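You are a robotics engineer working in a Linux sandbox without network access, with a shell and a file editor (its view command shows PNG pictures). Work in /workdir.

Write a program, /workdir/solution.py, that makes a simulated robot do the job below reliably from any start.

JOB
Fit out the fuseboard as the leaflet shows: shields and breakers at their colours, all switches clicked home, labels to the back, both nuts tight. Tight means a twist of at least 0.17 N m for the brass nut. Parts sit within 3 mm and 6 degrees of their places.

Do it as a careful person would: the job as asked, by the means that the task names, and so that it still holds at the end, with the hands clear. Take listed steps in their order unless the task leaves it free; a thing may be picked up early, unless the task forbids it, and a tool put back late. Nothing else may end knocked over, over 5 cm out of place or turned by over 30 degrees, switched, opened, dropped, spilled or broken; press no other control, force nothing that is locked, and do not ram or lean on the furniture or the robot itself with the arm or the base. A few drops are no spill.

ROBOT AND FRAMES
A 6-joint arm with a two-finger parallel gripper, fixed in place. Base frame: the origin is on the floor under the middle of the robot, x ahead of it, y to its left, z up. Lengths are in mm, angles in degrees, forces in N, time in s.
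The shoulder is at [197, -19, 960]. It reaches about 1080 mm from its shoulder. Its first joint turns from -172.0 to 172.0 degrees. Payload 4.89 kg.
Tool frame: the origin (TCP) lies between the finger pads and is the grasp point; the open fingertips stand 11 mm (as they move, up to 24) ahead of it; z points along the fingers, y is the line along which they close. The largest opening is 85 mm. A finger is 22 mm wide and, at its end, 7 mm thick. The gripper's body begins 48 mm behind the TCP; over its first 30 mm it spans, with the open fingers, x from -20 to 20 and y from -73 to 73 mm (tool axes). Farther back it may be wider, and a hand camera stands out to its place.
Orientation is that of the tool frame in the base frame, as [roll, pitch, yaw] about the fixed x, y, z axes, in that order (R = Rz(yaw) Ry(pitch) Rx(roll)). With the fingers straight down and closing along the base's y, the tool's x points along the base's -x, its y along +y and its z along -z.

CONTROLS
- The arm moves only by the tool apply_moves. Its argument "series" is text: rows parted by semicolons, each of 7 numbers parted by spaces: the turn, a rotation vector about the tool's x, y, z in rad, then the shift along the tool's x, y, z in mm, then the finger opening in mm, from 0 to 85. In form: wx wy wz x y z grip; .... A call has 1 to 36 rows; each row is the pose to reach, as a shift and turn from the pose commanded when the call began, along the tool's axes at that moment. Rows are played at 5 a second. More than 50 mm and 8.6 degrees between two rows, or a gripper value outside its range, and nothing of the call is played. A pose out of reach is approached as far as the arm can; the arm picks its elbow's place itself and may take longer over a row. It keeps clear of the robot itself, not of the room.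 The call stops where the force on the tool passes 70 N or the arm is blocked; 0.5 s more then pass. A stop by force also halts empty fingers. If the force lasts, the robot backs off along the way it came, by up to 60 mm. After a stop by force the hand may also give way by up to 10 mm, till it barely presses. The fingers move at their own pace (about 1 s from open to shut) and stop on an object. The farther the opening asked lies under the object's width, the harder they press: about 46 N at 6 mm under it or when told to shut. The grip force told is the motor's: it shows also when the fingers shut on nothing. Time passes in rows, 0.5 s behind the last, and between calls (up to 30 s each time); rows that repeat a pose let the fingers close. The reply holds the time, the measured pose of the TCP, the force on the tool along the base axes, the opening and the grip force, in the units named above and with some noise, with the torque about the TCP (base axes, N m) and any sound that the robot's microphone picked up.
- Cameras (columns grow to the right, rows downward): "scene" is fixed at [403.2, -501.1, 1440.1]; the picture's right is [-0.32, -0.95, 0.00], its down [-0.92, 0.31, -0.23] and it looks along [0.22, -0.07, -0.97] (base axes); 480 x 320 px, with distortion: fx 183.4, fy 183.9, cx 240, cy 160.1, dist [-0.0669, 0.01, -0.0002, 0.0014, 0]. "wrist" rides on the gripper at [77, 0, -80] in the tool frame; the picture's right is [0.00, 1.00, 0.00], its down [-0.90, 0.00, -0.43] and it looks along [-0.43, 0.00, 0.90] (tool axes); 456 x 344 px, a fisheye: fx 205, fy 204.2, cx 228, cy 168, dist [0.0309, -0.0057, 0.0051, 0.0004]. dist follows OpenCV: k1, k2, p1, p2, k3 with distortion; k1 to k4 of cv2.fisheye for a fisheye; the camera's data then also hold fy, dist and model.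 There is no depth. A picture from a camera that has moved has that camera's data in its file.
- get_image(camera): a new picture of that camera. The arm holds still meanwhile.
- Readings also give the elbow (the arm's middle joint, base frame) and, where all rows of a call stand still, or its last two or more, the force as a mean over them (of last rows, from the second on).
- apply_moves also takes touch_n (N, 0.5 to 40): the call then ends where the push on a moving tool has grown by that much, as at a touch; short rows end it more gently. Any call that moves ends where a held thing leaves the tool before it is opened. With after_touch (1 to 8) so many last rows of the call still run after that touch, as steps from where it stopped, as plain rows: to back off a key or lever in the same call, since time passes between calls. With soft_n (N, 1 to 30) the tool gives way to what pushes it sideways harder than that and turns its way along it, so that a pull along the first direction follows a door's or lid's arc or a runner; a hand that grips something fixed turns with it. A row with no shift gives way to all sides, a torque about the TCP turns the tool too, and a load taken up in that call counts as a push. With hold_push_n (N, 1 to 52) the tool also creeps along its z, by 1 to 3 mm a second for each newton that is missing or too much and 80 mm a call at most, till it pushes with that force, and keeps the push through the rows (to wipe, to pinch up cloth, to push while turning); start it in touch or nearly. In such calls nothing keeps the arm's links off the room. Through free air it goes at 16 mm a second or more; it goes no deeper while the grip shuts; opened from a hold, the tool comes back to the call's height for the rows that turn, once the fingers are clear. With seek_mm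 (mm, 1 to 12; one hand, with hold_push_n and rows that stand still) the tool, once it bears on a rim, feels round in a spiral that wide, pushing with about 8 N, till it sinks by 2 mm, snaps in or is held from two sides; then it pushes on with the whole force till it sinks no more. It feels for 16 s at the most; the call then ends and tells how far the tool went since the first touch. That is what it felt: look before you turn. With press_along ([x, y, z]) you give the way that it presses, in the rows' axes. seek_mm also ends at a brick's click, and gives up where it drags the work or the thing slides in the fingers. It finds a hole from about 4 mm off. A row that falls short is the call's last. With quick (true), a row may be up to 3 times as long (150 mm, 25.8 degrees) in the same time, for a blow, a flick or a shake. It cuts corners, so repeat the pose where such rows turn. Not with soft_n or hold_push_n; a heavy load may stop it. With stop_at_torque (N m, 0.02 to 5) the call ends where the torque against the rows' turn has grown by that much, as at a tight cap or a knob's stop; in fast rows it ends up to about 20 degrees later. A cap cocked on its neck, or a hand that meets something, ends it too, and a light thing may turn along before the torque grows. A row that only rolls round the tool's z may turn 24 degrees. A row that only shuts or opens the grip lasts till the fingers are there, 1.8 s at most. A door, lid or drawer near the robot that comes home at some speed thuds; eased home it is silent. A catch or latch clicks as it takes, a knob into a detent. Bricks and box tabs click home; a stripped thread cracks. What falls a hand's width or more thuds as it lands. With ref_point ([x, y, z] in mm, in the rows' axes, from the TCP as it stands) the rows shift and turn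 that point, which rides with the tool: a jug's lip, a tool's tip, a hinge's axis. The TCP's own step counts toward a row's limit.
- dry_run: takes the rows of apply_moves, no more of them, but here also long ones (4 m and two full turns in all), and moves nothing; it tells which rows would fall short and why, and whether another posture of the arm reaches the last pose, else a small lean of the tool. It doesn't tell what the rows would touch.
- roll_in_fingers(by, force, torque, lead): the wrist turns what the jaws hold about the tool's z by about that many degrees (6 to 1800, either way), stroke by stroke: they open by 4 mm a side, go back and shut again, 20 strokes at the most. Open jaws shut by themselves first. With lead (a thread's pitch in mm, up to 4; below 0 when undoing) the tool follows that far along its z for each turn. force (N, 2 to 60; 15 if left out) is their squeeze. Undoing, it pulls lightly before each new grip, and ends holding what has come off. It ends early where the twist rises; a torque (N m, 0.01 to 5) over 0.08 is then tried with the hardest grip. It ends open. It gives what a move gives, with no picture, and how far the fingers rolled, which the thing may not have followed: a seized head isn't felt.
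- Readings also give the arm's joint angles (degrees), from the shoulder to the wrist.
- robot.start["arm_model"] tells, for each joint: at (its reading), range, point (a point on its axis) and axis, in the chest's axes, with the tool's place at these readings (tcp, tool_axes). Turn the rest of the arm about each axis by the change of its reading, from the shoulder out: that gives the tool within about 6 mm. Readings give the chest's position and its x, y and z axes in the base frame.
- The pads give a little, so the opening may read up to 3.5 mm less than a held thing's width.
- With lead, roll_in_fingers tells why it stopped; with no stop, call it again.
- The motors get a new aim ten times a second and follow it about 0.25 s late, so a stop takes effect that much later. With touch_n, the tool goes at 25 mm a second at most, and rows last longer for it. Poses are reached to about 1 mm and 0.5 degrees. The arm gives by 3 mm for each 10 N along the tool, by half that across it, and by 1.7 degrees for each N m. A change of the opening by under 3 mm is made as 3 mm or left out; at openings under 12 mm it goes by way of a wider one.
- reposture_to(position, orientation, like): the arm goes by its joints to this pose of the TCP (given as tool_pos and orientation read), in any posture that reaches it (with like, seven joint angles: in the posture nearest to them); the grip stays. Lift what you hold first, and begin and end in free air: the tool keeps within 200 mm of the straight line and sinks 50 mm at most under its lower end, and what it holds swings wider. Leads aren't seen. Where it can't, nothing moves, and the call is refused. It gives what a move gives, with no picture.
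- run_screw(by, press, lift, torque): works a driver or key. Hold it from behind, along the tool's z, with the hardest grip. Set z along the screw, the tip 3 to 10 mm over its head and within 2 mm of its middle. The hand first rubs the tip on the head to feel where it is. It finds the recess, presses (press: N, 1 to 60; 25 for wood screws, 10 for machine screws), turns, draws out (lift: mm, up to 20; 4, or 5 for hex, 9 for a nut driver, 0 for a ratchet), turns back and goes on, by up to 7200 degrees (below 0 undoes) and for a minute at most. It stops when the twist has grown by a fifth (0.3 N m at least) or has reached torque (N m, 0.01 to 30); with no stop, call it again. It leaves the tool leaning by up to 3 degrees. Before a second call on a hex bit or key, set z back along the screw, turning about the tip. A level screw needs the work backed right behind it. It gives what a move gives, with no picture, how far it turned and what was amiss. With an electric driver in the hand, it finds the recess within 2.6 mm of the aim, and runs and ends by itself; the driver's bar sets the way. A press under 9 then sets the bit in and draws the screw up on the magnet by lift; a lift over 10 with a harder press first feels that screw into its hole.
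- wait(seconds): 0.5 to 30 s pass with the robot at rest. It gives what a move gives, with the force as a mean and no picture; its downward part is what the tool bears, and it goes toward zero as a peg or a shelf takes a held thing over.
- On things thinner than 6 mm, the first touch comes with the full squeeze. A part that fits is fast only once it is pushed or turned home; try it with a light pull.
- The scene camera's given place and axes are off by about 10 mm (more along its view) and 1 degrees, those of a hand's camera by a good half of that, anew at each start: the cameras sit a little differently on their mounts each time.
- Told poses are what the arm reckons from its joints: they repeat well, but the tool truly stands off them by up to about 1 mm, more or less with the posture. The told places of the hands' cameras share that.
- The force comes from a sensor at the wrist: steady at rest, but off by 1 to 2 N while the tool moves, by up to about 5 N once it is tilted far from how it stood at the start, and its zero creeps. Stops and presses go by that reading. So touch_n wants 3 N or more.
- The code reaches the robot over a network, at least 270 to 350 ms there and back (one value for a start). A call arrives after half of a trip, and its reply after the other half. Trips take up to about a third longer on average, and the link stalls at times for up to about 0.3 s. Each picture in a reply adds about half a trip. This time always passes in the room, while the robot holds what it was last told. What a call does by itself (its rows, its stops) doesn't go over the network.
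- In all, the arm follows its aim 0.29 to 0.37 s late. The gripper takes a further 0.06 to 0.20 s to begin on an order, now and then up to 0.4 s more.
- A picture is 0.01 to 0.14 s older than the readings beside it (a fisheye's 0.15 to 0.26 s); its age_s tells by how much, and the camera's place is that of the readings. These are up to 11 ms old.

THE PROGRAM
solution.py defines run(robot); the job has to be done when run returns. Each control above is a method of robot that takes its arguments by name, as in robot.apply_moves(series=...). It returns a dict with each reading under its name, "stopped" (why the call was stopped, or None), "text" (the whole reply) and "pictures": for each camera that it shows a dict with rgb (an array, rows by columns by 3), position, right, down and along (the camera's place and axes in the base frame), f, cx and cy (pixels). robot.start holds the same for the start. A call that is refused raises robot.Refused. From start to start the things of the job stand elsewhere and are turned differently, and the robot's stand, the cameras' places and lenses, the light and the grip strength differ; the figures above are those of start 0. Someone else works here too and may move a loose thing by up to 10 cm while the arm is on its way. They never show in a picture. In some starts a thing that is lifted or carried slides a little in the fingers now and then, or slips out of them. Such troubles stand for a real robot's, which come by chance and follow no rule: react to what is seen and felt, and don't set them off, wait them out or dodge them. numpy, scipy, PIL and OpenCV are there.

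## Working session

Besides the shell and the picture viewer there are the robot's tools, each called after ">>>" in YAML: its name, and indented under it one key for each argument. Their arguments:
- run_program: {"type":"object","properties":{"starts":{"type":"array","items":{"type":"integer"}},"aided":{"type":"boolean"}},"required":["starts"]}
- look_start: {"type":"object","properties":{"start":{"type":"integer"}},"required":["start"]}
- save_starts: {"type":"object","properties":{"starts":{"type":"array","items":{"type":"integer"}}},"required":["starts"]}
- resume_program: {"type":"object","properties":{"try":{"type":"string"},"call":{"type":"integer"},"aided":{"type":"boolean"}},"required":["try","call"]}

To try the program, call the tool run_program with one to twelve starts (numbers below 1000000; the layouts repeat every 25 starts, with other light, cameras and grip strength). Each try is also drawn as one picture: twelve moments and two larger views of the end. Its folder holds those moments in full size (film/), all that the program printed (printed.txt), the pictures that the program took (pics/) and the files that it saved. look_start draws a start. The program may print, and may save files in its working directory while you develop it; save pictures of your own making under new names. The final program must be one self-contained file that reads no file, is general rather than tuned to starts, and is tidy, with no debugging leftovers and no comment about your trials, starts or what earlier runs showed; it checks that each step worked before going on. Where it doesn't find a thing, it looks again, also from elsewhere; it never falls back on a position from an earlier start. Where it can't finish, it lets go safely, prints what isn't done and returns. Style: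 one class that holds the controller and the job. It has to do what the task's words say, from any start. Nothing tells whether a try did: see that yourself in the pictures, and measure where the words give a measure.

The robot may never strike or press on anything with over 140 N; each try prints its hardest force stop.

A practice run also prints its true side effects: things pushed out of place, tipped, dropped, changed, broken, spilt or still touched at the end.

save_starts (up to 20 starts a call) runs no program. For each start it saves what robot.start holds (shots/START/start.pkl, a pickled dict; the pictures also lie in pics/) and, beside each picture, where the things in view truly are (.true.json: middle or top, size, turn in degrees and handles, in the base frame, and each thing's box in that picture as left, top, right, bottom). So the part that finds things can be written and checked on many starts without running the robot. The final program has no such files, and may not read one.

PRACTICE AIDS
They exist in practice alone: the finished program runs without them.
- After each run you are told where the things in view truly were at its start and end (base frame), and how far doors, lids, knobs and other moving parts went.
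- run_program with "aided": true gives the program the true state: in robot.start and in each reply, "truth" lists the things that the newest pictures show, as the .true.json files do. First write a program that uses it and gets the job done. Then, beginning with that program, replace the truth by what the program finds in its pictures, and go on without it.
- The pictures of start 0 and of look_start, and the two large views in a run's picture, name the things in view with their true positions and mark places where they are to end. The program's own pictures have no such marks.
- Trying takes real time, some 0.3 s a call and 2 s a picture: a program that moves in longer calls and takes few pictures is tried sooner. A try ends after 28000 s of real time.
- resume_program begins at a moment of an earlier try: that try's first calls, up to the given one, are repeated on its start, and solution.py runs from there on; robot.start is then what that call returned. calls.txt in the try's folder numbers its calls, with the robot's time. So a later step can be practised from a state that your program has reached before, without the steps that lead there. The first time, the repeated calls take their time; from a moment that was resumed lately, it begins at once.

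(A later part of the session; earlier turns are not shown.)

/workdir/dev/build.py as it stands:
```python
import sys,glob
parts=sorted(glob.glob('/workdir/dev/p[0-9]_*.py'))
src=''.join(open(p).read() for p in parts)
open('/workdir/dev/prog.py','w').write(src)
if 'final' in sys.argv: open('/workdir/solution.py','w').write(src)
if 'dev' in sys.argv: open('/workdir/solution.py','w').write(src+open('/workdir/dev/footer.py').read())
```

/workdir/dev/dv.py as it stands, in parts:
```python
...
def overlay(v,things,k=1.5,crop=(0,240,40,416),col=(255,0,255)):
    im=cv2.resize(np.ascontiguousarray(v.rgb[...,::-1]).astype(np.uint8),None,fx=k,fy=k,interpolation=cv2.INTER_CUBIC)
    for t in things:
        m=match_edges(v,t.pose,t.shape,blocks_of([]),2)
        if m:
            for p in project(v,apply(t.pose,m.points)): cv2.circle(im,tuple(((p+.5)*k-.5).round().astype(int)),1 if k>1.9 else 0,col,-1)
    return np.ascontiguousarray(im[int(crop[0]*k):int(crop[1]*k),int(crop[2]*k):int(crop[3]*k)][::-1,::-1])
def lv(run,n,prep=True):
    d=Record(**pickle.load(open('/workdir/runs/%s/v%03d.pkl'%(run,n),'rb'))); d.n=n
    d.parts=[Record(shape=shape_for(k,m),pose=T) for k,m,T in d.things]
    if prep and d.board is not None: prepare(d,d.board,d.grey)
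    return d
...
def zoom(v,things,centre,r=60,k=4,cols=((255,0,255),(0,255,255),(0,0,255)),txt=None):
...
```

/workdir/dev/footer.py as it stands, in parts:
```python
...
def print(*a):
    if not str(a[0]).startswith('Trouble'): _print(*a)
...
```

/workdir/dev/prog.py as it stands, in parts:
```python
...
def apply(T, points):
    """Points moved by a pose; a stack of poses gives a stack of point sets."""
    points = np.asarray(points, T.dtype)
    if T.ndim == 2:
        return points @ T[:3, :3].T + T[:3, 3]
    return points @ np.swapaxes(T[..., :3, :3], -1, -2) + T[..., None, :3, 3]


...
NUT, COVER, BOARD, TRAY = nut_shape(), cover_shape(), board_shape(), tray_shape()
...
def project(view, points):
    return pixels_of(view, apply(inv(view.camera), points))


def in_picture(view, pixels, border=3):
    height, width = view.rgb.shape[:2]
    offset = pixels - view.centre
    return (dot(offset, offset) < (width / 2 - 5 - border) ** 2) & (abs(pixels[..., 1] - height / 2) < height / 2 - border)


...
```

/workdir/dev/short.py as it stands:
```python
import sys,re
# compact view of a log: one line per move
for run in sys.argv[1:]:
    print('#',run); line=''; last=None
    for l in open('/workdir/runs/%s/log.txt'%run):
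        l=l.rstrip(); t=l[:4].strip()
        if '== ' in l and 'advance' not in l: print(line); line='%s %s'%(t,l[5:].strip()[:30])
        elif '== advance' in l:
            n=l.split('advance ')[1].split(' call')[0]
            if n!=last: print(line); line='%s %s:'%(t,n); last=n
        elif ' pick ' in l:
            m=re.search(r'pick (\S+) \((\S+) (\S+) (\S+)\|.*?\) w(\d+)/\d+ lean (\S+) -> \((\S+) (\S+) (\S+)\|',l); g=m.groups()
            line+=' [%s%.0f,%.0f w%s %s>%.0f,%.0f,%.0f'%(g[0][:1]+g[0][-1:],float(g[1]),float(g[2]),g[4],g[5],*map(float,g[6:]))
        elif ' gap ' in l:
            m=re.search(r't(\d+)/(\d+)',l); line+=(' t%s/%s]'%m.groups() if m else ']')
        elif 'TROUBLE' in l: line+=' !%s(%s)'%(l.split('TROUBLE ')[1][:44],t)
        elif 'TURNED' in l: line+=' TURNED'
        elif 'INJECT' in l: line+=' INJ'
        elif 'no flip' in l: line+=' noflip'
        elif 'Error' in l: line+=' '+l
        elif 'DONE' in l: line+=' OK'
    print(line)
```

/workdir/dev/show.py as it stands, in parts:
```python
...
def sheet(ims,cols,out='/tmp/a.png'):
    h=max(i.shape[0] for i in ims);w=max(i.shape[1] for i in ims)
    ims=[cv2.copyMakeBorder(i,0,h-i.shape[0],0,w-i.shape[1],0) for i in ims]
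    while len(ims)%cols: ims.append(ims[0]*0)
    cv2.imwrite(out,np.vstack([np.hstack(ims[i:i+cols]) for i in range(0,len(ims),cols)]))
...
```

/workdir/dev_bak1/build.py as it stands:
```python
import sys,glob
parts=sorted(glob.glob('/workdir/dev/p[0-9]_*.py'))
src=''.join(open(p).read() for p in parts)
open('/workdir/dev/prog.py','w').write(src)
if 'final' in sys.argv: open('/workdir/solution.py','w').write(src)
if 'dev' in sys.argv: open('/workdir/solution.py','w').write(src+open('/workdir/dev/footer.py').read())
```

>>> run_program:
  starts: [13,15,16,19,20,21,22,24]
  aided: true

```text
start 13: the program ran to its end; ended at 1729 s after 673 calls; force stops 0; side effects: none; picture: runs/025_start13/film.png
truly, at the start (base frame, mm): green shield middle [611.0, -324.0, 758.0], turned -135.0 degrees; red shield middle [526.0, -408.0, 758.0], turned -135.0 degrees; yellow shield middle [501.0, -299.0, 758.0], turned -135.0 degrees; blue shield middle [578.0, -257.0, 758.0], turned -22.0 degrees; orange shield middle [568.0, -366.0, 758.0], turned -135.0 degrees; white shield middle [459.0, -341.0, 758.0], turned -135.0 degrees; cover frame middle [305.0, -506.0, 757.0], turned -135.0 degrees; green-labelled breaker middle [200.0, -805.0, 787.0], turned -135.0 degrees; red-labelled breaker middle [143.0, -617.0, 765.0], turned 162.0 degrees; yellow-labelled breaker middle [157.0, -847.0, 787.0], turned -135.0 degrees; blue-labelled breaker middle [72.0, -763.0, 787.0], turned -135.0 degrees; orange-labelled breaker middle [54.0, -674.0, 763.0], turned -46.0 degrees; white-labelled breaker middle [242.0, -763.0, 787.0], turned -135.0 degrees; main switch block middle [656.0, -471.0, 770.0], turned -77.0 degrees; brass nut middle [564.0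, -461.0, 761.0], turned -112.0 degrees; brass nut middle [609.0, -507.0, 761.0], turned -109.0 degrees
truly, at the end (base frame, mm): cover frame middle [419.0, -621.0, 806.0], turned -135.0 degrees; green-labelled breaker middle [489.0, -551.0, 811.0], turned -135.0 degrees; red-labelled breaker middle [467.0, -573.0, 811.0], turned -135.0 degrees; yellow-labelled breaker middle [446.0, -594.0, 811.0], turned -135.0 degrees; blue-labelled breaker middle [425.0, -615.0, 811.0], turned -135.0 degrees; orange-labelled breaker middle [404.0, -636.0, 811.0], turned -136.0 degrees; white-labelled breaker middle [383.0, -657.0, 811.0], turned -135.0 degrees; main switch block middle [354.0, -686.0, 808.0], turned -135.0 degrees; brass nut middle [524.0, -516.0, 823.0], turned -131.0 degrees; brass nut middle [315.0, -725.0, 823.0], turned -141.0 degrees; spare fuseboard middle [411.0, -612.0, 787.0], turned -135.0 degrees; grey work board middle [369.0, -570.0, 758.0], turned -135.0 degrees; leaflet middle [561.0, -783.0, 873.0], turned -133.0 degrees
The fuseboard is fitted out.
robot 1729 s, real 2453 s, cpu 51 s, 466 calls, 208 pics

start 15: the program ran to its end; ended at 2384 s after 1125 calls; force stops 0; side effects: none; picture: runs/025_start15/film.png
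truly, at the start (base frame, mm): green shield middle [656.0, -325.0, 758.0], turned -50.0 degrees; red shield middle [526.0, -408.0, 758.0], turned -135.0 degrees; yellow shield middle [499.0, -263.0, 758.0], turned -157.0 degrees; blue shield middle [563.0, -215.0, 755.0], turned 25.0 degrees; orange shield middle [587.0, -362.0, 758.0], turned 94.0 degrees; white shield middle [444.0, -291.0, 758.0], turned 66.0 degrees; cover frame middle [305.0, -506.0, 757.0], turned -135.0 degrees; green-labelled breaker middle [200.0, -805.0, 787.0], turned -135.0 degrees; red-labelled breaker middle [167.0, -691.0, 787.0], turned -138.0 degrees; yellow-labelled breaker middle [157.0, -847.0, 787.0], turned -135.0 degrees; blue-labelled breaker middle [72.0, -763.0, 787.0], turned -135.0 degrees; orange-labelled breaker middle [76.0, -637.0, 763.0], turned -41.0 degrees; white-labelled breaker middle [242.0, -763.0, 787.0], turned -135.0 degrees; main switch block middle [733.0, -378.0, 767.0], turned 45.0 degrees; brass nut middle [596.0, -451.0, 761.0], turned -135.0 degrees; brass nut middle [658.0, -467.0, 761.0], turned -39.0 degrees
truly, at the end (base frame, mm): green shield middle [488.0, -552.0, 793.0], turned -135.0 degrees; red shield middle [467.0, -573.0, 793.0], turned -135.0 degrees; yellow shield middle [446.0, -594.0, 793.0], turned -135.0 degrees; blue shield middle [425.0, -615.0, 793.0], turned 45.0 degrees; orange shield middle [403.0, -637.0, 793.0], turned 45.0 degrees; white shield middle [382.0, -658.0, 793.0], turned 45.0 degrees; cover frame middle [409.0, -612.0, 825.0], turned -135.0 degrees; green-labelled breaker middle [488.0, -552.0, 811.0], turned -135.0 degrees; red-labelled breaker middle [467.0, -573.0, 811.0], turned -135.0 degrees;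 yellow-labelled breaker middle [446.0, -594.0, 811.0], turned -135.0 degrees; blue-labelled breaker middle [425.0, -615.0, 811.0], turned -136.0 degrees; orange-labelled breaker middle [403.0, -636.0, 811.0], turned -135.0 degrees; white-labelled breaker middle [382.0, -658.0, 811.0], turned -135.0 degrees; main switch block middle [353.0, -687.0, 808.0], turned -135.0 degrees; brass nut middle [557.0, -393.0, 761.0], turned -136.0 degrees; brass nut middle [658.0, -468.0, 761.0], turned -39.0 degrees
Not done: cover frame, left nut, right nut
robot 2384 s, real 2693 s, cpu 102 s, 754 calls, 372 pics

start 16: the program ran to its end; ended at 2403 s after 940 calls; force stops 0; side effects: none; picture: runs/025_start16/film.png
truly, at the start (base frame, mm): green shield middle [717.0, -233.0, 757.0], turned 93.0 degrees; red shield middle [597.0, -338.0, 758.0], turned -135.0 degrees; yellow shield middle [572.0, -228.0, 758.0], turned -135.0 degrees; blue shield middle [640.0, -156.0, 757.0], turned 118.0 degrees; orange shield middle [646.0, -308.0, 758.0], turned -124.0 degrees; white shield middle [518.0, -274.0, 758.0], turned 50.0 degrees; cover frame middle [392.0, -430.0, 757.0], turned 50.0 degrees; green-labelled breaker middle [271.0, -734.0, 787.0], turned -135.0 degrees; red-labelled breaker middle [228.0, -607.0, 787.0], turned -135.0 degrees; yellow-labelled breaker middle [228.0, -777.0, 787.0], turned -135.0 degrees; blue-labelled breaker middle [176.0, -739.0, 763.0], turned -75.0 degrees; orange-labelled breaker middle [112.0, -595.0, 763.0], turned 123.0 degrees; white-labelled breaker middle [313.0, -692.0, 787.0], turned -135.0 degrees; main switch block middle [827.0, -332.0, 767.0], turned 45.0 degrees; brass nut middle [663.0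, -409.0, 761.0], turned 104.0 degrees; brass nut middle [686.0, -472.0, 761.0], turned 14.0 degrees
truly, at the end (base frame, mm): cover frame middle [489.0, -550.0, 806.0], turned 45.0 degrees; green-labelled breaker middle [559.0, -480.0, 811.0], turned -135.0 degrees; red-labelled breaker middle [538.0, -502.0, 811.0], turned -135.0 degrees; yellow-labelled breaker middle [517.0, -523.0, 811.0], turned -136.0 degrees; blue-labelled breaker middle [495.0, -544.0, 811.0], turned -135.0 degrees; orange-labelled breaker middle [474.0, -565.0, 811.0], turned -135.0 degrees; white-labelled breaker middle [453.0, -586.0, 811.0], turned -136.0 degrees; main switch block middle [424.0, -615.0, 808.0], turned -136.0 degrees; brass nut middle [595.0, -445.0, 823.0], turned 79.0 degrees; brass nut middle [385.0, -654.0, 823.0], turned 88.0 degrees; spare fuseboard middle [481.0, -541.0, 787.0], turned -135.0 degrees; grey work board middle [439.0, -499.0, 758.0], turned -135.0 degrees; leaflet middle [677.0, -686.0, 873.0], turned -133.0 degrees
The fuseboard is fitted out.
robot 2403 s, real 3211 s, cpu 95 s, 628 calls, 313 pics

start 19: the program ran to its end; ended at 1808 s after 702 calls; force stops 0; side effects: none; picture: runs/025_start19/film.png
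truly, at the start (base frame, mm): green shield middle [595.0, -334.0, 758.0], turned -23.0 degrees; red shield middle [490.0, -444.0, 758.0], turned -135.0 degrees; yellow shield middle [466.0, -334.0, 758.0], turned -135.0 degrees; blue shield middle [538.0, -281.0, 758.0], turned -149.0 degrees; orange shield middle [554.0, -417.0, 758.0], turned -175.0 degrees; white shield middle [423.0, -377.0, 758.0], turned -135.0 degrees; cover frame middle [270.0, -541.0, 757.0], turned -135.0 degrees; green-labelled breaker middle [164.0, -840.0, 787.0], turned -135.0 degrees; red-labelled breaker middle [122.0, -713.0, 787.0], turned -135.0 degrees; yellow-labelled breaker middle [122.0, -883.0, 787.0], turned -135.0 degrees; blue-labelled breaker middle [37.0, -798.0, 787.0], turned -135.0 degrees; orange-labelled breaker middle [26.0, -690.0, 763.0], turned -37.0 degrees; white-labelled breaker middle [207.0, -798.0, 787.0], turned -135.0 degrees; main switch block middle [706.0, -456.0, 770.0], turned -14.0 degrees; brass nut middle [572.0, -540.0, 761.0], turned 131.0 degrees; brass nut middle [668.0, -511.0, 761.0], turned 15.0 degrees
truly, at the end (base frame, mm): green shield middle [453.0, -587.0, 793.0], turned -135.0 degrees; red shield middle [432.0, -608.0, 793.0], turned -135.0 degrees; white shield middle [347.0, -693.0, 793.0], turned -135.0 degrees; cover frame middle [383.0, -657.0, 806.0], turned -135.0 degrees; green-labelled breaker middle [453.0, -587.0, 811.0], turned -135.0 degrees; red-labelled breaker middle [432.0, -608.0, 811.0], turned -135.0 degrees; yellow-labelled breaker middle [411.0, -629.0, 811.0], turned -135.0 degrees; blue-labelled breaker middle [389.0, -650.0, 811.0], turned -135.0 degrees; orange-labelled breaker middle [368.0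, -672.0, 811.0], turned -135.0 degrees; white-labelled breaker middle [347.0, -693.0, 811.0], turned -134.0 degrees; main switch block middle [318.0, -722.0, 808.0], turned -135.0 degrees; brass nut middle [488.0, -551.0, 823.0], turned 118.0 degrees; brass nut middle [279.0, -761.0, 823.0], turned -11.0 degrees; spare fuseboard middle [375.0, -648.0, 787.0], turned -135.0 degrees; grey work board middle [333.0, -605.0, 758.0], turned -135.0 degrees; leaflet middle [561.0, -798.0, 874.0], turned -133.0 degrees
The fuseboard is fitted out.
robot 1808 s, real 2564 s, cpu 71 s, 489 calls, 214 pics

start 20: the program ran to its end; ended at 1256 s after 631 calls; force stops 0; side effects: none; picture: runs/025_start20/film.png
truly, at the start (base frame, mm): green shield middle [720.0, -236.0, 757.0], turned -57.0 degrees; red shield middle [597.0, -338.0, 758.0], turned -135.0 degrees; yellow shield middle [572.0, -228.0, 758.0], turned -135.0 degrees; blue shield middle [634.0, -134.0, 754.0], turned -21.0 degrees; orange shield middle [663.0, -302.0, 758.0], turned 67.0 degrees; white shield middle [529.0, -270.0, 758.0], turned -135.0 degrees; cover frame middle [376.0, -435.0, 757.0], turned -135.0 degrees; green-labelled breaker middle [271.0, -734.0, 787.0], turned -135.0 degrees; red-labelled breaker middle [265.0, -647.0, 786.0], turned 27.0 degrees; yellow-labelled breaker middle [228.0, -777.0, 787.0], turned -135.0 degrees; blue-labelled breaker middle [143.0, -692.0, 787.0], turned -135.0 degrees; orange-labelled breaker middle [186.0, -649.0, 787.0], turned -135.0 degrees; white-labelled breaker middle [313.0, -692.0, 787.0], turned -135.0 degrees; main switch block middle [794.0, -379.0, 770.0], turned -40.0 degrees; brass nut middle [667.0,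 -380.0, 761.0], turned -135.0 degrees; brass nut middle [710.0, -422.0, 761.0], turned -135.0 degrees
truly, at the end (base frame, mm): green shield middle [559.0, -480.0, 793.0], turned -135.0 degrees; red shield middle [538.0, -501.0, 793.0], turned -135.0 degrees; yellow shield middle [516.0, -522.0, 793.0], turned -135.0 degrees; blue shield middle [495.0, -544.0, 793.0], turned -135.0 degrees; orange shield middle [474.0, -565.0, 793.0], turned 45.0 degrees; white shield middle [453.0, -586.0, 793.0], turned -135.0 degrees; cover frame middle [376.0, -435.0, 757.0], turned -135.0 degrees; green-labelled breaker middle [559.0, -480.0, 811.0], turned -135.0 degrees; red-labelled breaker middle [538.0, -501.0, 811.0], turned -136.0 degrees; yellow-labelled breaker middle [368.0, -739.0, 782.0], turned -62.0 degrees; blue-labelled breaker middle [143.0, -692.0, 787.0], turned -135.0 degrees; orange-labelled breaker middle [186.0, -649.0, 787.0], turned -135.0 degrees; white-labelled breaker middle [316.0, -694.0, 787.0], turned -138.0 degrees; main switch block middle [794.0, -379.0, 770.0], turned -40.0 degrees; brass nut middle [667.0, -380.0, 761.0], turned -135.0 degrees; brass nut middle [710.0, -422.0, 761.0], turned -135.0 degrees
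Not done: yellow breaker, blue breaker, orange breaker, white breaker, main switch, cover frame, left nut, right nut
robot 1255 s, real 1500 s, cpu 63 s, 402 calls, 230 pics

start 21: the program ran to its end; ended at 1167 s after 571 calls; force stops 0; side effects: none; picture: runs/025_start21/film.png
truly, at the start (base frame, mm): green shield middle [644.0, -219.0, 755.0], turned 3.0 degrees; red shield middle [526.0, -338.0, 758.0], turned -135.0 degrees; yellow shield middle [516.0, -231.0, 758.0], turned 174.0 degrees; blue shield middle [570.0, -170.0, 758.0], turned -22.0 degrees; orange shield middle [568.0, -295.0, 758.0], turned -135.0 degrees; white shield middle [459.0, -270.0, 758.0], turned -135.0 degrees; cover frame middle [283.0, -460.0, 757.0], turned -131.0 degrees; green-labelled breaker middle [200.0, -734.0, 787.0], turned -135.0 degrees; red-labelled breaker middle [157.0, -607.0, 787.0], turned -135.0 degrees; yellow-labelled breaker middle [157.0, -777.0, 787.0], turned -135.0 degrees; blue-labelled breaker middle [73.0, -692.0, 787.0], turned -135.0 degrees; orange-labelled breaker middle [81.0, -587.0, 763.0], turned 61.0 degrees; white-labelled breaker middle [242.0, -692.0, 787.0], turned -135.0 degrees; main switch block middle [727.0, -306.0, 768.0], turned 45.0 degrees; brass nut middle [581.0, -423.0, 761.0], turned 6.0 degrees; brass nut middle [669.0, -393.0, 761.0], turned 4.0 degrees
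truly, at the end (base frame, mm): green shield middle [489.0, -480.0, 793.0], turned 45.0 degrees; red shield middle [467.0, -501.0, 793.0], turned -135.0 degrees; yellow shield middle [446.0, -522.0, 793.0], turned -135.0 degrees; blue shield middle [425.0, -543.0, 793.0], turned -135.0 degrees; orange shield middle [404.0, -565.0, 793.0], turned -135.0 degrees; white shield middle [383.0, -586.0, 793.0], turned -135.0 degrees; cover frame middle [283.0, -460.0, 757.0], turned -131.0 degrees; green-labelled breaker middle [488.0, -480.0, 811.0], turned -135.0 degrees; red-labelled breaker middle [467.0, -501.0, 811.0], turned -135.0 degrees; yellow-labelled breaker middle [446.0, -522.0, 811.0], turned -135.0 degrees; blue-labelled breaker middle [425.0, -544.0, 811.0], turned -135.0 degrees; orange-labelled breaker middle [404.0, -565.0, 811.0], turned -135.0 degrees; white-labelled breaker middle [382.0, -586.0, 811.0], turned -135.0 degrees; main switch block middle [617.0, -529.0, 777.0], turned -45.0 degrees; brass nut middle [581.0, -424.0, 761.0], turned 6.0 degrees; brass nut middle [669.0, -393.0, 761.0], turned 4.0 degrees
Not done: main switch, cover frame, left nut, right nut
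robot 1167 s, real 1465 s, cpu 48 s, 367 calls, 205 pics

start 22: the program ran to its end; ended at 1690 s after 626 calls; force stops 0; side effects: none; picture: runs/025_start22/film.png
truly, at the start (base frame, mm): green shield middle [646.0, -217.0, 758.0], turned -135.0 degrees; red shield middle [543.0, -308.0, 758.0], turned -147.0 degrees; yellow shield middle [536.0, -193.0, 758.0], turned -135.0 degrees; blue shield middle [598.0, -164.0, 758.0], turned -57.0 degrees; orange shield middle [604.0, -260.0, 758.0], turned -135.0 degrees; white shield middle [494.0, -235.0, 758.0], turned -135.0 degrees; cover frame middle [341.0, -400.0, 757.0], turned -135.0 degrees; green-labelled breaker middle [237.0, -701.0, 787.0], turned -138.0 degrees; red-labelled breaker middle [110.0, -552.0, 763.0], turned 64.0 degrees; yellow-labelled breaker middle [193.0, -741.0, 787.0], turned -135.0 degrees; blue-labelled breaker middle [108.0, -657.0, 787.0], turned -135.0 degrees; orange-labelled breaker middle [193.0, -659.0, 773.0], turned 169.0 degrees; white-labelled breaker middle [278.0, -656.0, 787.0], turned -135.0 degrees; main switch block middle [694.0, -369.0, 770.0], turned -52.0 degrees; brass nut middle [600.0, -380.0, 761.0], turned 46.0 degrees; brass nut middle [617.0, -484.0, 761.0], turned 138.0 degrees
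truly, at the end (base frame, mm): cover frame middle [455.0, -513.0, 806.0], turned -135.0 degrees; green-labelled breaker middle [523.0, -445.0, 811.0], turned -134.0 degrees; red-labelled breaker middle [502.0, -466.0, 811.0], turned -136.0 degrees; yellow-labelled breaker middle [481.0, -487.0, 811.0], turned -135.0 degrees; blue-labelled breaker middle [460.0, -508.0, 811.0], turned -135.0 degrees; orange-labelled breaker middle [439.0, -529.0, 811.0], turned -136.0 degrees; white-labelled breaker middle [417.0, -551.0, 811.0], turned -135.0 degrees; main switch block middle [388.0, -580.0, 808.0], turned -135.0 degrees; brass nut middle [559.0, -409.0, 823.0], turned -3.0 degrees; brass nut middle [350.0, -619.0, 823.0], turned 80.0 degrees; spare fuseboard middle [446.0, -505.0, 787.0], turned -135.0 degrees; grey work board middle [404.0, -463.0, 758.0], turned -135.0 degrees; leaflet middle [622.0, -663.0, 873.0], turned -134.0 degrees
The fuseboard is fitted out.
robot 1690 s, real 2540 s, cpu 49 s, 436 calls, 191 pics

start 24: the program ran to its end; ended at 1092 s after 565 calls; force stops 0; side effects: none; picture: runs/025_start24/film.png
truly, at the start (base frame, mm): green shield middle [573.0, -159.0, 757.0], turned 125.0 degrees; red shield middle [490.0, -302.0, 758.0], turned -135.0 degrees; yellow shield middle [444.0, -154.0, 758.0], turned 80.0 degrees; blue shield middle [524.0, -105.0, 755.0], turned 11.0 degrees; orange shield middle [533.0, -260.0, 758.0], turned -135.0 degrees; white shield middle [423.0, -235.0, 758.0], turned -135.0 degrees; cover frame middle [270.0, -400.0, 757.0], turned -135.0 degrees; green-labelled breaker middle [165.0, -699.0, 787.0], turned -135.0 degrees; red-labelled breaker middle [122.0,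 -572.0, 787.0], turned -135.0 degrees; yellow-labelled breaker middle [122.0, -741.0, 787.0], turned -135.0 degrees; blue-labelled breaker middle [-2.0, -602.0, 763.0], turned -72.0 degrees; orange-labelled breaker middle [45.0, -537.0, 763.0], turned -175.0 degrees; white-labelled breaker middle [207.0, -657.0, 787.0], turned -135.0 degrees; main switch block middle [664.0, -247.0, 769.0], turned 45.0 degrees; brass nut middle [615.0, -342.0, 761.0], turned 124.0 degrees; brass nut middle [607.0, -421.0, 761.0], turned 63.0 degrees
truly, at the end (base frame, mm): green shield middle [453.0, -444.0, 793.0], turned 45.0 degrees; red shield middle [432.0, -466.0, 793.0], turned -135.0 degrees; yellow shield middle [410.0, -487.0, 793.0], turned 45.0 degrees; blue shield middle [390.0, -508.0, 793.0], turned 45.0 degrees; orange shield middle [368.0, -529.0, 793.0], turned -135.0 degrees; white shield middle [347.0, -550.0, 793.0], turned -135.0 degrees; cover frame middle [270.0, -400.0, 757.0], turned -135.0 degrees; green-labelled breaker middle [453.0, -445.0, 811.0], turned -134.0 degrees; red-labelled breaker middle [432.0, -466.0, 811.0], turned -135.0 degrees; yellow-labelled breaker middle [168.0, -621.0, 781.0], turned -73.0 degrees; blue-labelled breaker middle [-2.0, -602.0, 763.0], turned -59.0 degrees; orange-labelled breaker middle [45.0, -537.0, 763.0], turned -167.0 degrees; white-labelled breaker middle [206.0, -658.0, 787.0], turned -131.0 degrees; main switch block middle [664.0, -247.0, 769.0], turned 45.0 degrees; brass nut middle [615.0, -342.0, 761.0], turned 124.0 degrees; brass nut middle [608.0, -421.0, 761.0], turned 63.0 degrees
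Not done: yellow breaker, blue breaker, orange breaker, white breaker, main switch, cover frame, left nut, right nut
robot 1092 s, real 1191 s, cpu 69 s, 338 calls, 228 pics
```

```bash
cd /workdir/dev; python short.py 025_start15 025_start20 025_start21 025_start24 2>&1 | grep -v "^[0-9]* [a-z]* shield: \[[^]]*\] OK$" | cut -c1-420; grep -h -A12 VALUEERROR /workdir/runs/025*/log.txt | head -30; grep -h -E "leant|blocked" /workdir/runs/025*/log.txt | cut -c1-150 | head
```

```text
# 025_start15

86 green shield: [gh-376,-41 w26 0/0>-330,-123,7 t0/0] [gh-330,-123 w58 0/0>-98,0,42 t0/0] OK
173 red shield: [rh-225,-74 w58 0/0>-68,-0,42 t0/0] !the grasp on a shield failed(196) !a shield is not where it was(206)
210 == hunt True [rh-257,-135 w26 0/0>-222,-123,7 t0/0] [rh-222,-122 w58 0/0>-68,-0,42 t0/0] OK
341 blue shield: [bh-388,-185 w58 24/0>-8,0,42 t24/25] INJ !a shield slipped out of the fingers(368)
372 == hunt True [bh-91,-44 w58 11/0>-8,0,42 t11/11] OK
430 == audit
544 == audit
556 green breaker: [br286,-23 w52 0/0>-98,0,59 t0/0] INJ !a breaker slipped out of the fingers(583)
587 == hunt True
605 == audit [br271,-23 w52 0/0>-98,-0,59 t0/0] OK
673 red breaker: [br228,-126 w52 0/0>-68,0,59 t0/0] OK
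726 yellow breaker: [br345,-22 w52 0/0>-38,0,59 t0/0] OK
781 blue breaker: [br346,-142 w52 0/0>-8,0,59 t0/0] INJ !a breaker slipped out of the fingers(809)
812 == hunt True
830 == audit [br298,-136 w52 45/45>226,-144,36 t90/90] [br226,-144 w52 0/0>-8,-0,59 t0/0] OK
936 orange breaker: [br254,-230 w52 45/45>286,-144,36 t90/90] [br284,-144 w52 0/0>22,0,59 t0/0] OK
1036 white breaker: [br226,-23 w52 0/0>52,-0,59 t0/0] OK
1089 main switch: [mn-394,49 w52 42/30>-325,31,40 t72/72] INJ !a main slipped out of the fingers(1117)
1121 == hunt True
1139 == audit [mn-398,63 w52 19/60>-325,31,40 t78/78] [mn-325,31 w52 0/0>93,0,57 t0/0] !a main slipped out of the fingers(1222)
1225 == hunt True
1244 == hunt False
1313 == hunt False
1383 == hunt False
1454 == audit [mn-206,-36 w37 0/0>-260,-84,26 t90/90] [mn-259,-85 w37 45/45>-325,31,40 t90/90] [mn-324,30 w52 0/0>93,0,57 t0/0] OK
1600 == audit
1612 cover frame: [cr-0,-161 w20 0/0>-0,-0,88 t0/0] !a cover slipped out of the fingers(1640)
1644 == hunt True
1661 == hunt False !a cover is not where it was(1750)
1754 == hunt True
1769 == hunt False [nt-245,6 w25 11/15>-258,-63,10 t4/0]
1902 == straighten [cr0,-13 w77 0/0>0,-13,73 t38/36] !the grasp on a cover failed(1920)
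1931 == straighten [cr0,-13 w77 0/0>0,-13,72 t36/36] !the grasp on a cover failed(1947)
1958 == straighten [cr0,-13 w77 0/0>0,-13,73 t37/36] !the grasp on a cover failed(1973)
1984 == straighten [cr0,-13 w77 0/0>0,-13,72 t37/36] !the grasp on a cover failed(2000)
2011 == straighten [cr0,-13 w77 0/0>0,-13,72 t37/36] !the grasp on a cover failed(2027)
2038 == straighten [cr1,-13 w77 0/0>1,-13,72 t36/36] !the grasp on a cover failed(2053)
2064 == straighten [cr0,-13 w77 0/0>0,-13,73 t37/36] !the grasp on a cover failed(2080)
2091 == straighten [cr0,-13 w77 0/0>0,-13,72 t36/36] !the grasp on a cover failed(2107)
2118 == straighten [cr0,-13 w77 0/0>0,-13,72 t36/36] !the grasp on a cover failed(2134)
2145 == straighten [cr0,-13 w77 0/0>0,-13,72 t36/36] !the grasp on a cover failed(2160)
2171 == straighten [cr0,-13 w77 0/0>0,-13,72 t36/36] !the grasp on a cover failed(2187)
2198 == straighten [cr0,-13 w77 0/0>0,-13,73 t37/36] !the grasp on a cover failed(2214)
2225 == straighten [cr0,-13 w77 0/0>0,-13,73 t37/36] !the grasp on a cover failed(2241)
2252 == straighten [cr0,-13 w77 0/0>0,-13,72 t36/36] !the grasp on a cover failed(2268)
2279 == straighten [cr1,-13 w77 0/0>1,-13,72 t36/36] !the grasp on a cover failed(2294)
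2305 == straighten [cr0,-13 w77 0/0>0,-13,72 t36/36] !the grasp on a cover failed(2321)
2332 == straighten [cr0,-13 w77 0/0>0,-13,72 t36/36] !the grasp on a cover failed(2348)
2359 == straighten [cr0,-13 w77 0/0>0,-13,72 t36/36] !the grasp on a cover failed(2374)
# 025_start20

86 green shield: [gh-384,-58 w58 21/0>-98,-0,42 t21/21] INJ !a shield slipped out of the fingers(126)
129 == hunt True
145 == audit [gh-192,-54 w58 15/15>-330,-111,13 t90/90] [gh-330,-111 w58 30/60>-100,-52,47 t90/90] TURNED [gh-100,-52 w58 58/30>0,-52,53 t177/180] [gh-1,-52 w58 60/30>0,-52,47 t90/90] [gh1,-52 w58 0/0>-98,-0,42 t0/0] OK
406 blue shield: [bh-395,-191 w58 14/0>-8,-0,42 t14/14] [bh-9,-0 w58 4/15>-318,-171,7 t12/12] [bh-317,-171 w58 0/0>-8,-0,42 t0/0] INJ !a shield slipped out of the fingers(499)
502 == hunt True
518 == audit [bh-278,-149 w58 0/0>-8,0,42 t0/0] OK
666 == audit
677 green breaker: [br286,-23 w52 0/0>-98,0,59 t0/0] OK
726 red breaker: [br230,-89 w24 4/0>226,-144,36 t4/4] INJ !a breaker slipped out of the fingers(751)
755 == hunt True
770 == audit [br278,-83 w43 0/0>-252,-129,12 t90/90] [br-251,-129 w52 45/45>226,-144,36 t90/90] [br226,-144 w52 0/0>-68,0,59 t0/0] OK
925 yellow breaker: [br346,-23 w52 0/0>-38,0,59 t0/0] INJ !a breaker slipped out of the fingers(953)
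956 == hunt True
974 == hunt False
1040 == hunt False
1109 == hunt False
1177 == hunt False
# 025_start21

351 == audit
362 green breaker: [br286,-23 w52 0/0>-98,-0,59 t0/0] OK
433 red breaker: [br226,-143 w52 0/0>-68,0,59 t0/0] OK
481 yellow breaker: [br347,-23 w52 0/0>-38,0,59 t0/0] OK
534 blue breaker: [br347,-143 w52 0/0>-8,0,59 t0/0] OK
583 orange breaker: [br265,-211 w52 0/0>-218,-195,12 t90/90] [br-218,-194 w52 45/45>226,-144,36 t90/90] [br226,-144 w52 0/0>22,0,59 t0/0] OK
712 white breaker: [br226,-23 w52 0/0>52,0,59 t0/0] OK
763 main switch: [mn-390,45 w58 20/0>-327,-74,19 t88/89] [mn-328,-73 w52 45/45>-325,31,40 t90/90] [mn-324,31 w52 0/0>93,-0,57 t0/0] INJ !a main slipped out of the fingers(864)
868 == hunt True
886 == hunt False
952 == hunt False
1021 == hunt False
1090 == hunt False
# 025_start24

134 red shield: [rh-225,-74 w58 0/0>-68,0,42 t0/0] INJ !a shield slipped out of the fingers(157)
160 == hunt True
178 == audit [rh-223,-73 w58 0/0>-68,0,42 t0/0] OK
383 == audit
394 green breaker: [br286,-24 w52 0/0>-98,-0,59 t0/0] INJ !a breaker slipped out of the fingers(421)
424 == hunt True
442 == hunt False
507 == hunt False [br-56,5 w24 0/0>-240,-189,26 t90/90]
618 == audit [br-240,-188 w24 60/30>286,-24,36 t90/90] [br285,-22 w52 0/0>-98,0,59 t0/0] OK
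717 red breaker: [br225,-144 w52 0/0>-68,-0,59 t0/0] OK
766 yellow breaker: [br346,-23 w52 0/0>-38,0,59 t0/0] INJ !a breaker slipped out of the fingers(793)
796 == hunt True
813 == hunt False
879 == hunt False
946 == hunt False
1015 == hunt False
```

```bash
cd /workdir/dev; cat show.py; cat > t_lost.py <<'E'
from dv import *
import sys
# usage: run name first last
def truth(v,name): return next((t for t in v.truth or [] if name in t['name']),None)
ims=[]
for run,name,a,b in eval(sys.argv[1]):
    vs=[lv(run,n,False) for n in range(a,b)]; t=[truth(v,name) for v in vs if truth(v,name)][-1]; P=np.array(t['centre'])
    print(run,apply(inv(vs[0].board),P).round(),{k:t[k] for k in t if k not in('name','centre','box')})
    vs=[v for v in vs if in_picture(v,project(v,P),12)]; vs.sort(key=lambda v:norm(v.camera[:3,3]-P))
    ims+=[zoom(v,[],P,r=45,k=3,txt='%d d%.0f'%(v.n,norm(v.camera[:3,3]-P))) for v in vs[:4]]
cv2.imwrite('/tmp/z.png',np.vstack([np.hstack(ims[i:i+4]) for i in range(0,len(ims),4)]))
E
for r in 025_start20 025_start21 025_start24; do grep -A12 "INJECT" /workdir/runs/$r/log.txt | grep -E "INJECT|search" | tail -3 | cut -c1-150; ls /workdir/runs/$r | grep pkl | tail -1; done; grep -n -E "slipped" /workdir/runs/025_start15/log.txt | cut -c1-100; awk '$1>=1200 && $1<=1470' /workdir/runs/025_start15/log.txt | grep -v -E "follow (breaker|nut|cover|.*_sh)" | cut -c1-150
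```

```text
import pickle,cv2,numpy as np,sys
def load(f):
    r=pickle.load(open(f,'rb')); return r['pictures']['wrist'] if 'pictures' in r else r
def sheet(ims,cols,out='/tmp/a.png'):
    h=max(i.shape[0] for i in ims);w=max(i.shape[1] for i in ims)
    ims=[cv2.copyMakeBorder(i,0,h-i.shape[0],0,w-i.shape[1],0) for i in ims]
    while len(ims)%cols: ims.append(ims[0]*0)
    cv2.imwrite(out,np.vstack([np.hstack(ims[i:i+cols]) for i in range(0,len(ims),cols)]))
if __name__=='__main__':
    d=sys.argv[1]; ims=[]
    for n in sys.argv[2:]:
        im=load('%s/%s.pkl'%(d,n))['rgb'][:230,50:406][::-1,::-1,::-1]
        im=cv2.resize(im,None,fx=2.2,fy=2.2,interpolation=cv2.INTER_CUBIC); cv2.putText(im,n,(5,20),0,.7,(0,255,0),2); ims.append(im)
    sheet(ims,2)
 770     search breaker want 1: q0.86(279.1 -82.7 11.2|-123 -7 -123)
 953 ## INJECT breaker (101.7 -7.9 124.8|-0 -0 -0)
 974     search breaker want 1: 
v230.pkl
 864 ## INJECT main (23.7 4.6 144.9|0 0 -0)
 886     search main want 1: 
 952     search main want 1: 
v205.pkl
 442     search breaker want 1: 
 793 ## INJECT breaker (31.0 -4.1 104.5|0 0 -0)
 813     search breaker want 1: 
v228.pkl
117: 368 !! TROUBLE a shield slipped out of the fingers
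187: 583 !! TROUBLE a breaker slipped out of the fingers
255: 809 !! TROUBLE a breaker slipped out of the fingers
341:1117 !! TROUBLE a main slipped out of the fingers
372:1222 !! TROUBLE a main slipped out of the fingers
453:1640 !! TROUBLE a cover slipped out of the fingers
1204     follow main v[175, 176] q0.73 a16418 (-324.7 30.9 39.8|-0 0 -1) moved 0.3/1.4 ERR(1 -1 -0 t0/0)
1204   pick main (-324.7 31.0 40.0|0 0 -1) w52/68 lean 0/0 -> (93.0 0.0 57.0|0 -0 0)
1208     follow main v[177] q0.72 a7213 (-323.9 31.5 39.2|1 -1 -1) moved 1.2/1.0 ERR(2 -1 -1 t1/0)
1216     gap 52.0 (-324.7 31.0 40.0|0 0 -1)  ERR(1 -1 -0 t0/0)
1222 NEWLINE stopped in row 8: the held thing left the tool; the commanded pose is now the measured one
1222     call (-119.6 15.2 174.3) F [ 0.9 -0.4 -0.8] g 8.5 row 8: the held thing left the tool; the commanded pose is n
1222 !! TROUBLE a main slipped out of the fingers
1225 == hunt True
1244     search main want 1: 
1244 == advance main switch call 573
1244 == hunt False
1313     search main want 1: 
1313 == advance main switch call 611
1313 == hunt False
1383     search main want 1: 
1383 == advance main switch call 649
1383 == hunt False
1454     search main want 1: q0.71(-206.4 -35.5 25.8|90 -3 -2)
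1454 == audit
1469     refit [-0.34 -0.06  0.02]
1469 == advance main switch call 693
```

```bash
cd /workdir/dev; grep -n "hunt" /workdir/runs/025_start15/log.txt | sed -n 6,9p; python t_lost.py "[('025_start20','yellow-l',150,231),('025_start21','main',125,206),('025_start24','yellow-l',150,229),('025_start15','main',178,221)]"
```

```text
373:1225 == hunt True
378:1244 == hunt False
384:1313 == hunt False
390:1383 == hunt False
025_start20 [221.  49.  31.] {'size': [24.0, 52.0, 67.0], 'yaw': -62.0, 'tilt': 167, 'foot_top_z': [743.0, 820.0]}
025_start21 [-154.  126.   27.] {'size': [38.0, 52.0, 72.0], 'yaw': -45.0, 'tilt': 159, 'foot_top_z': [733.0, 821.0]}
025_start24 [228. -76.  30.] {'size': [24.0, 52.0, 67.0], 'yaw': -73.0, 'tilt': 143, 'foot_top_z': [745.0, 818.0]}
025_start15 [-207.  -35.   26.] {'size': [38.0, 52.0, 72.0], 'yaw': -138.0, 'tilt': 90, 'foot_top_z': [751.0, 803.0]}
```

View /tmp/z.png

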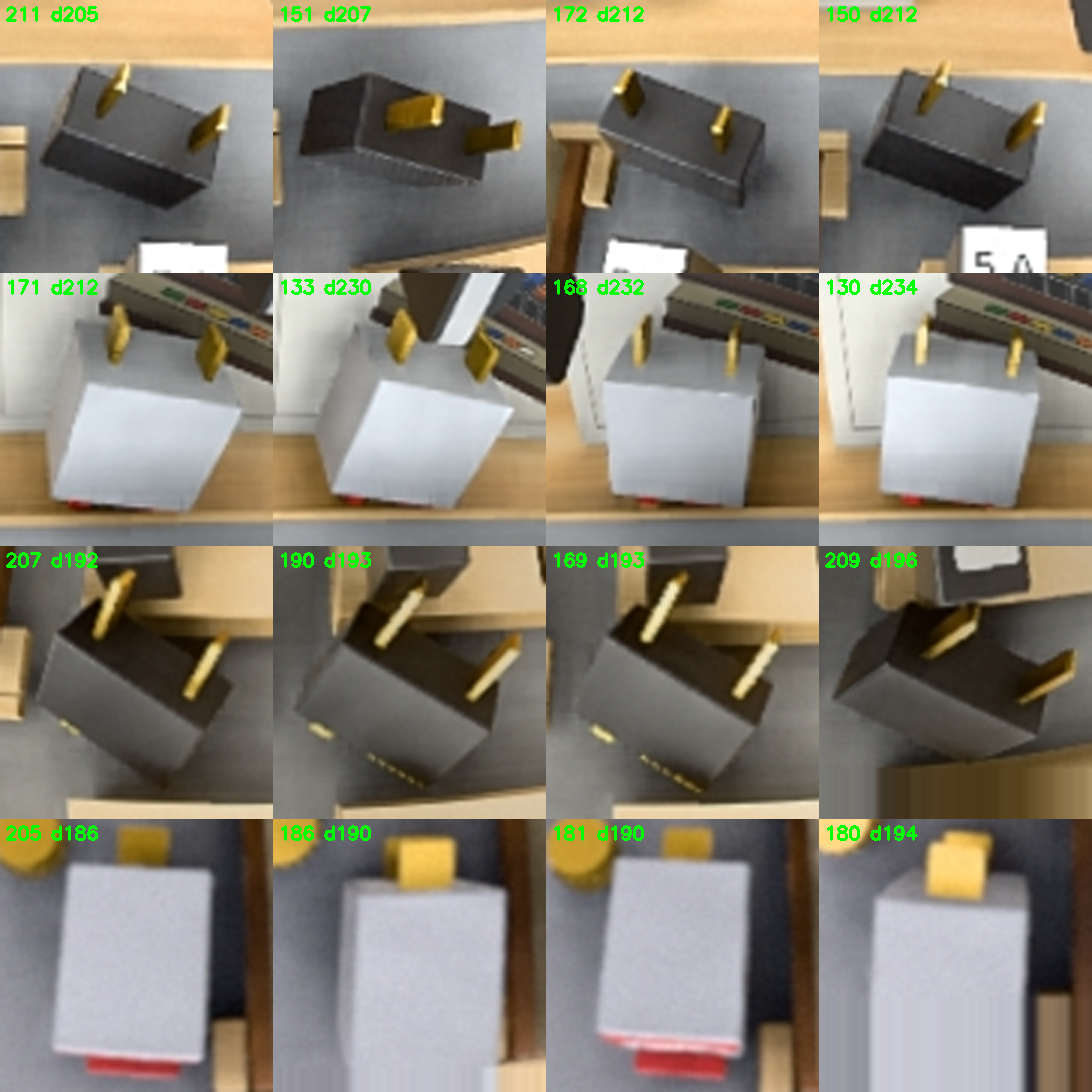

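```bash
cd /workdir/dev; awk '$1>=1610 && $1<=1925' /workdir/runs/025_start15/log.txt | grep -v -E "follow (breaker|nut|.*_sh)" | cut -c1-170 | head -40; cat > t_tmp.py <<'E'
from dv import *
from show import sheet
import re
ns=[int(x) for m in re.findall(r'follow cover v\[(\d+), (\d+)\]',open('/workdir/runs/025_start15/log.txt').read())[-1:] for x in m]
ims=[]
for n in ns:
    v=lv('025_start15',n,False); ims.append(overlay(v,[p for p in v.parts if p.shape is COVER],k=1.8,crop=(0,260,40,416)))
sheet(ims,2,'/tmp/z.png')
E
python t_tmp.py
```

```text
1612     refit [0.21 0.09 0.11]
1612     follow main v[257, 258, 259] q0.74 a16269 (92.9 0.7 56.5|0 -0 -1) moved 0.8/0.6 ERR(0 -1 -1 t0/0)
1612 == advance cover frame call 756
1622     follow cover v[260, 261] q0.88 a31152 (-0.8 -161.3 5.1|0 -0 0) moved 0.8/1.2 ERR(0 -1 -1 t0/0)
1622   pick cover (-0.4 -161.3 6.0|0 0 0) w20/42 lean 0/0 -> (-0.0 -0.0 87.8|-0 0 0)
1627     follow cover v[262] q0.94 a13381 (-0.9 -161.5 4.8|1 -1 -0) moved 1.3/0.8 ERR(-0 -1 -1 t1/0)
1635     gap 21.2 (-0.4 -161.3 6.0|0 0 -0)  ERR(0 -1 -0 t0/0)
1640     call (0.3 38.8 147.6) F [ 0.9  0.4 -0.2] g 0.0 row 9: the held thing left the tool; the commanded pose is n
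1640 !! TROUBLE a cover slipped out of the fingers
1644 == hunt True
1661     search cover want 1: 
1661 == advance cover frame call 779
1661 == hunt False
1733     search cover want 1: q0.67(3.3 2.3 30.4|31 0 0)
1733 == advance cover frame call 817
1750     follow cover v[287, 288] q0.39 a12042 (2.1 8.8 35.3|33 1 0) moved 8.1/2.3 ERR(2 21 -39 t33/36)
1750 !! TROUBLE a cover is not where it was
1754 == hunt True
1769     search cover want 1: 
1769 == advance cover frame call 833
1769 == hunt False
1841     search cover want 1: q0.60(0.5 -7.3 69.1|49 -2 -0)
1841 == advance cover frame call 871
1857     follow cover v[313, 314] q0.70 a33273 (-0.1 -12.5 72.6|37 -0 0) moved 6.3/11.9 ERR(-0 -1 -2 t37/36)
1857     not home cover frame [12.5 17.3 37.3]
1867   pick nut (-245.4 5.7 9.4|4 4 -164) w25/41 lean 11/15 -> (-258.0 -63.0 10.5|-0 -0 -165)
1882     gap 24.8 (-245.3 5.6 9.2|5 4 -164)  ERR(0 -0 -1 t4/0)
1887     follow_in_hand nut v318 q0.80 a1278 (-258.1 -63.0 34.4|0 -0 -165) moved 0.4/0.0 ERR(1 -0 -2 t0/4) prior ERR(1 -0 -2 t0/4)
1891     call (-259.0 -63.8 33.4) F [ 1.8 -0.5 -1.1] g 24.8 row 9: TOUCH; the commanded pose now lies on the row's line,
1891     height -0.7 F-1.1
1894 == advance cover frame call 891
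1902     follow cover v[319, 320] q0.67 a29891 (0.2 -12.7 73.0|38 -0 0) moved 0.5/0.4 ERR(-0 -1 -1 t38/36)
1902     not home cover frame [12.7 17.7 37.6]
1902 == straighten
1902   pick cover (0.3 -12.7 73.0|38 -0 0) w77/85 lean 0/0 -> (0.3 -12.7 73.0|38 -0 0)
1908     follow cover v[321] q0.60 a13409 (0.8 -12.9 72.7|37 -0 0) moved 0.6/0.7 ERR(0 -1 -2 t37/36)
1920     gap 84.8 (0.5 -12.7 73.0|38 -0 0)  ERR(0 -1 -1 t38/36)
1920 !! TROUBLE the grasp on a cover failed
1924 == advance cover frame call 904
```

View /tmp/z.png

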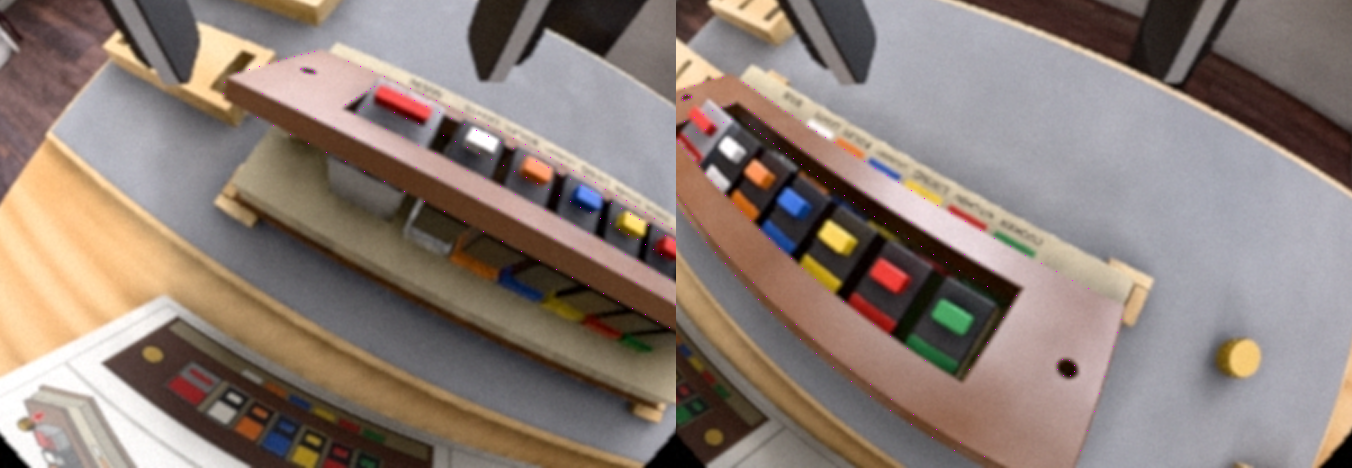

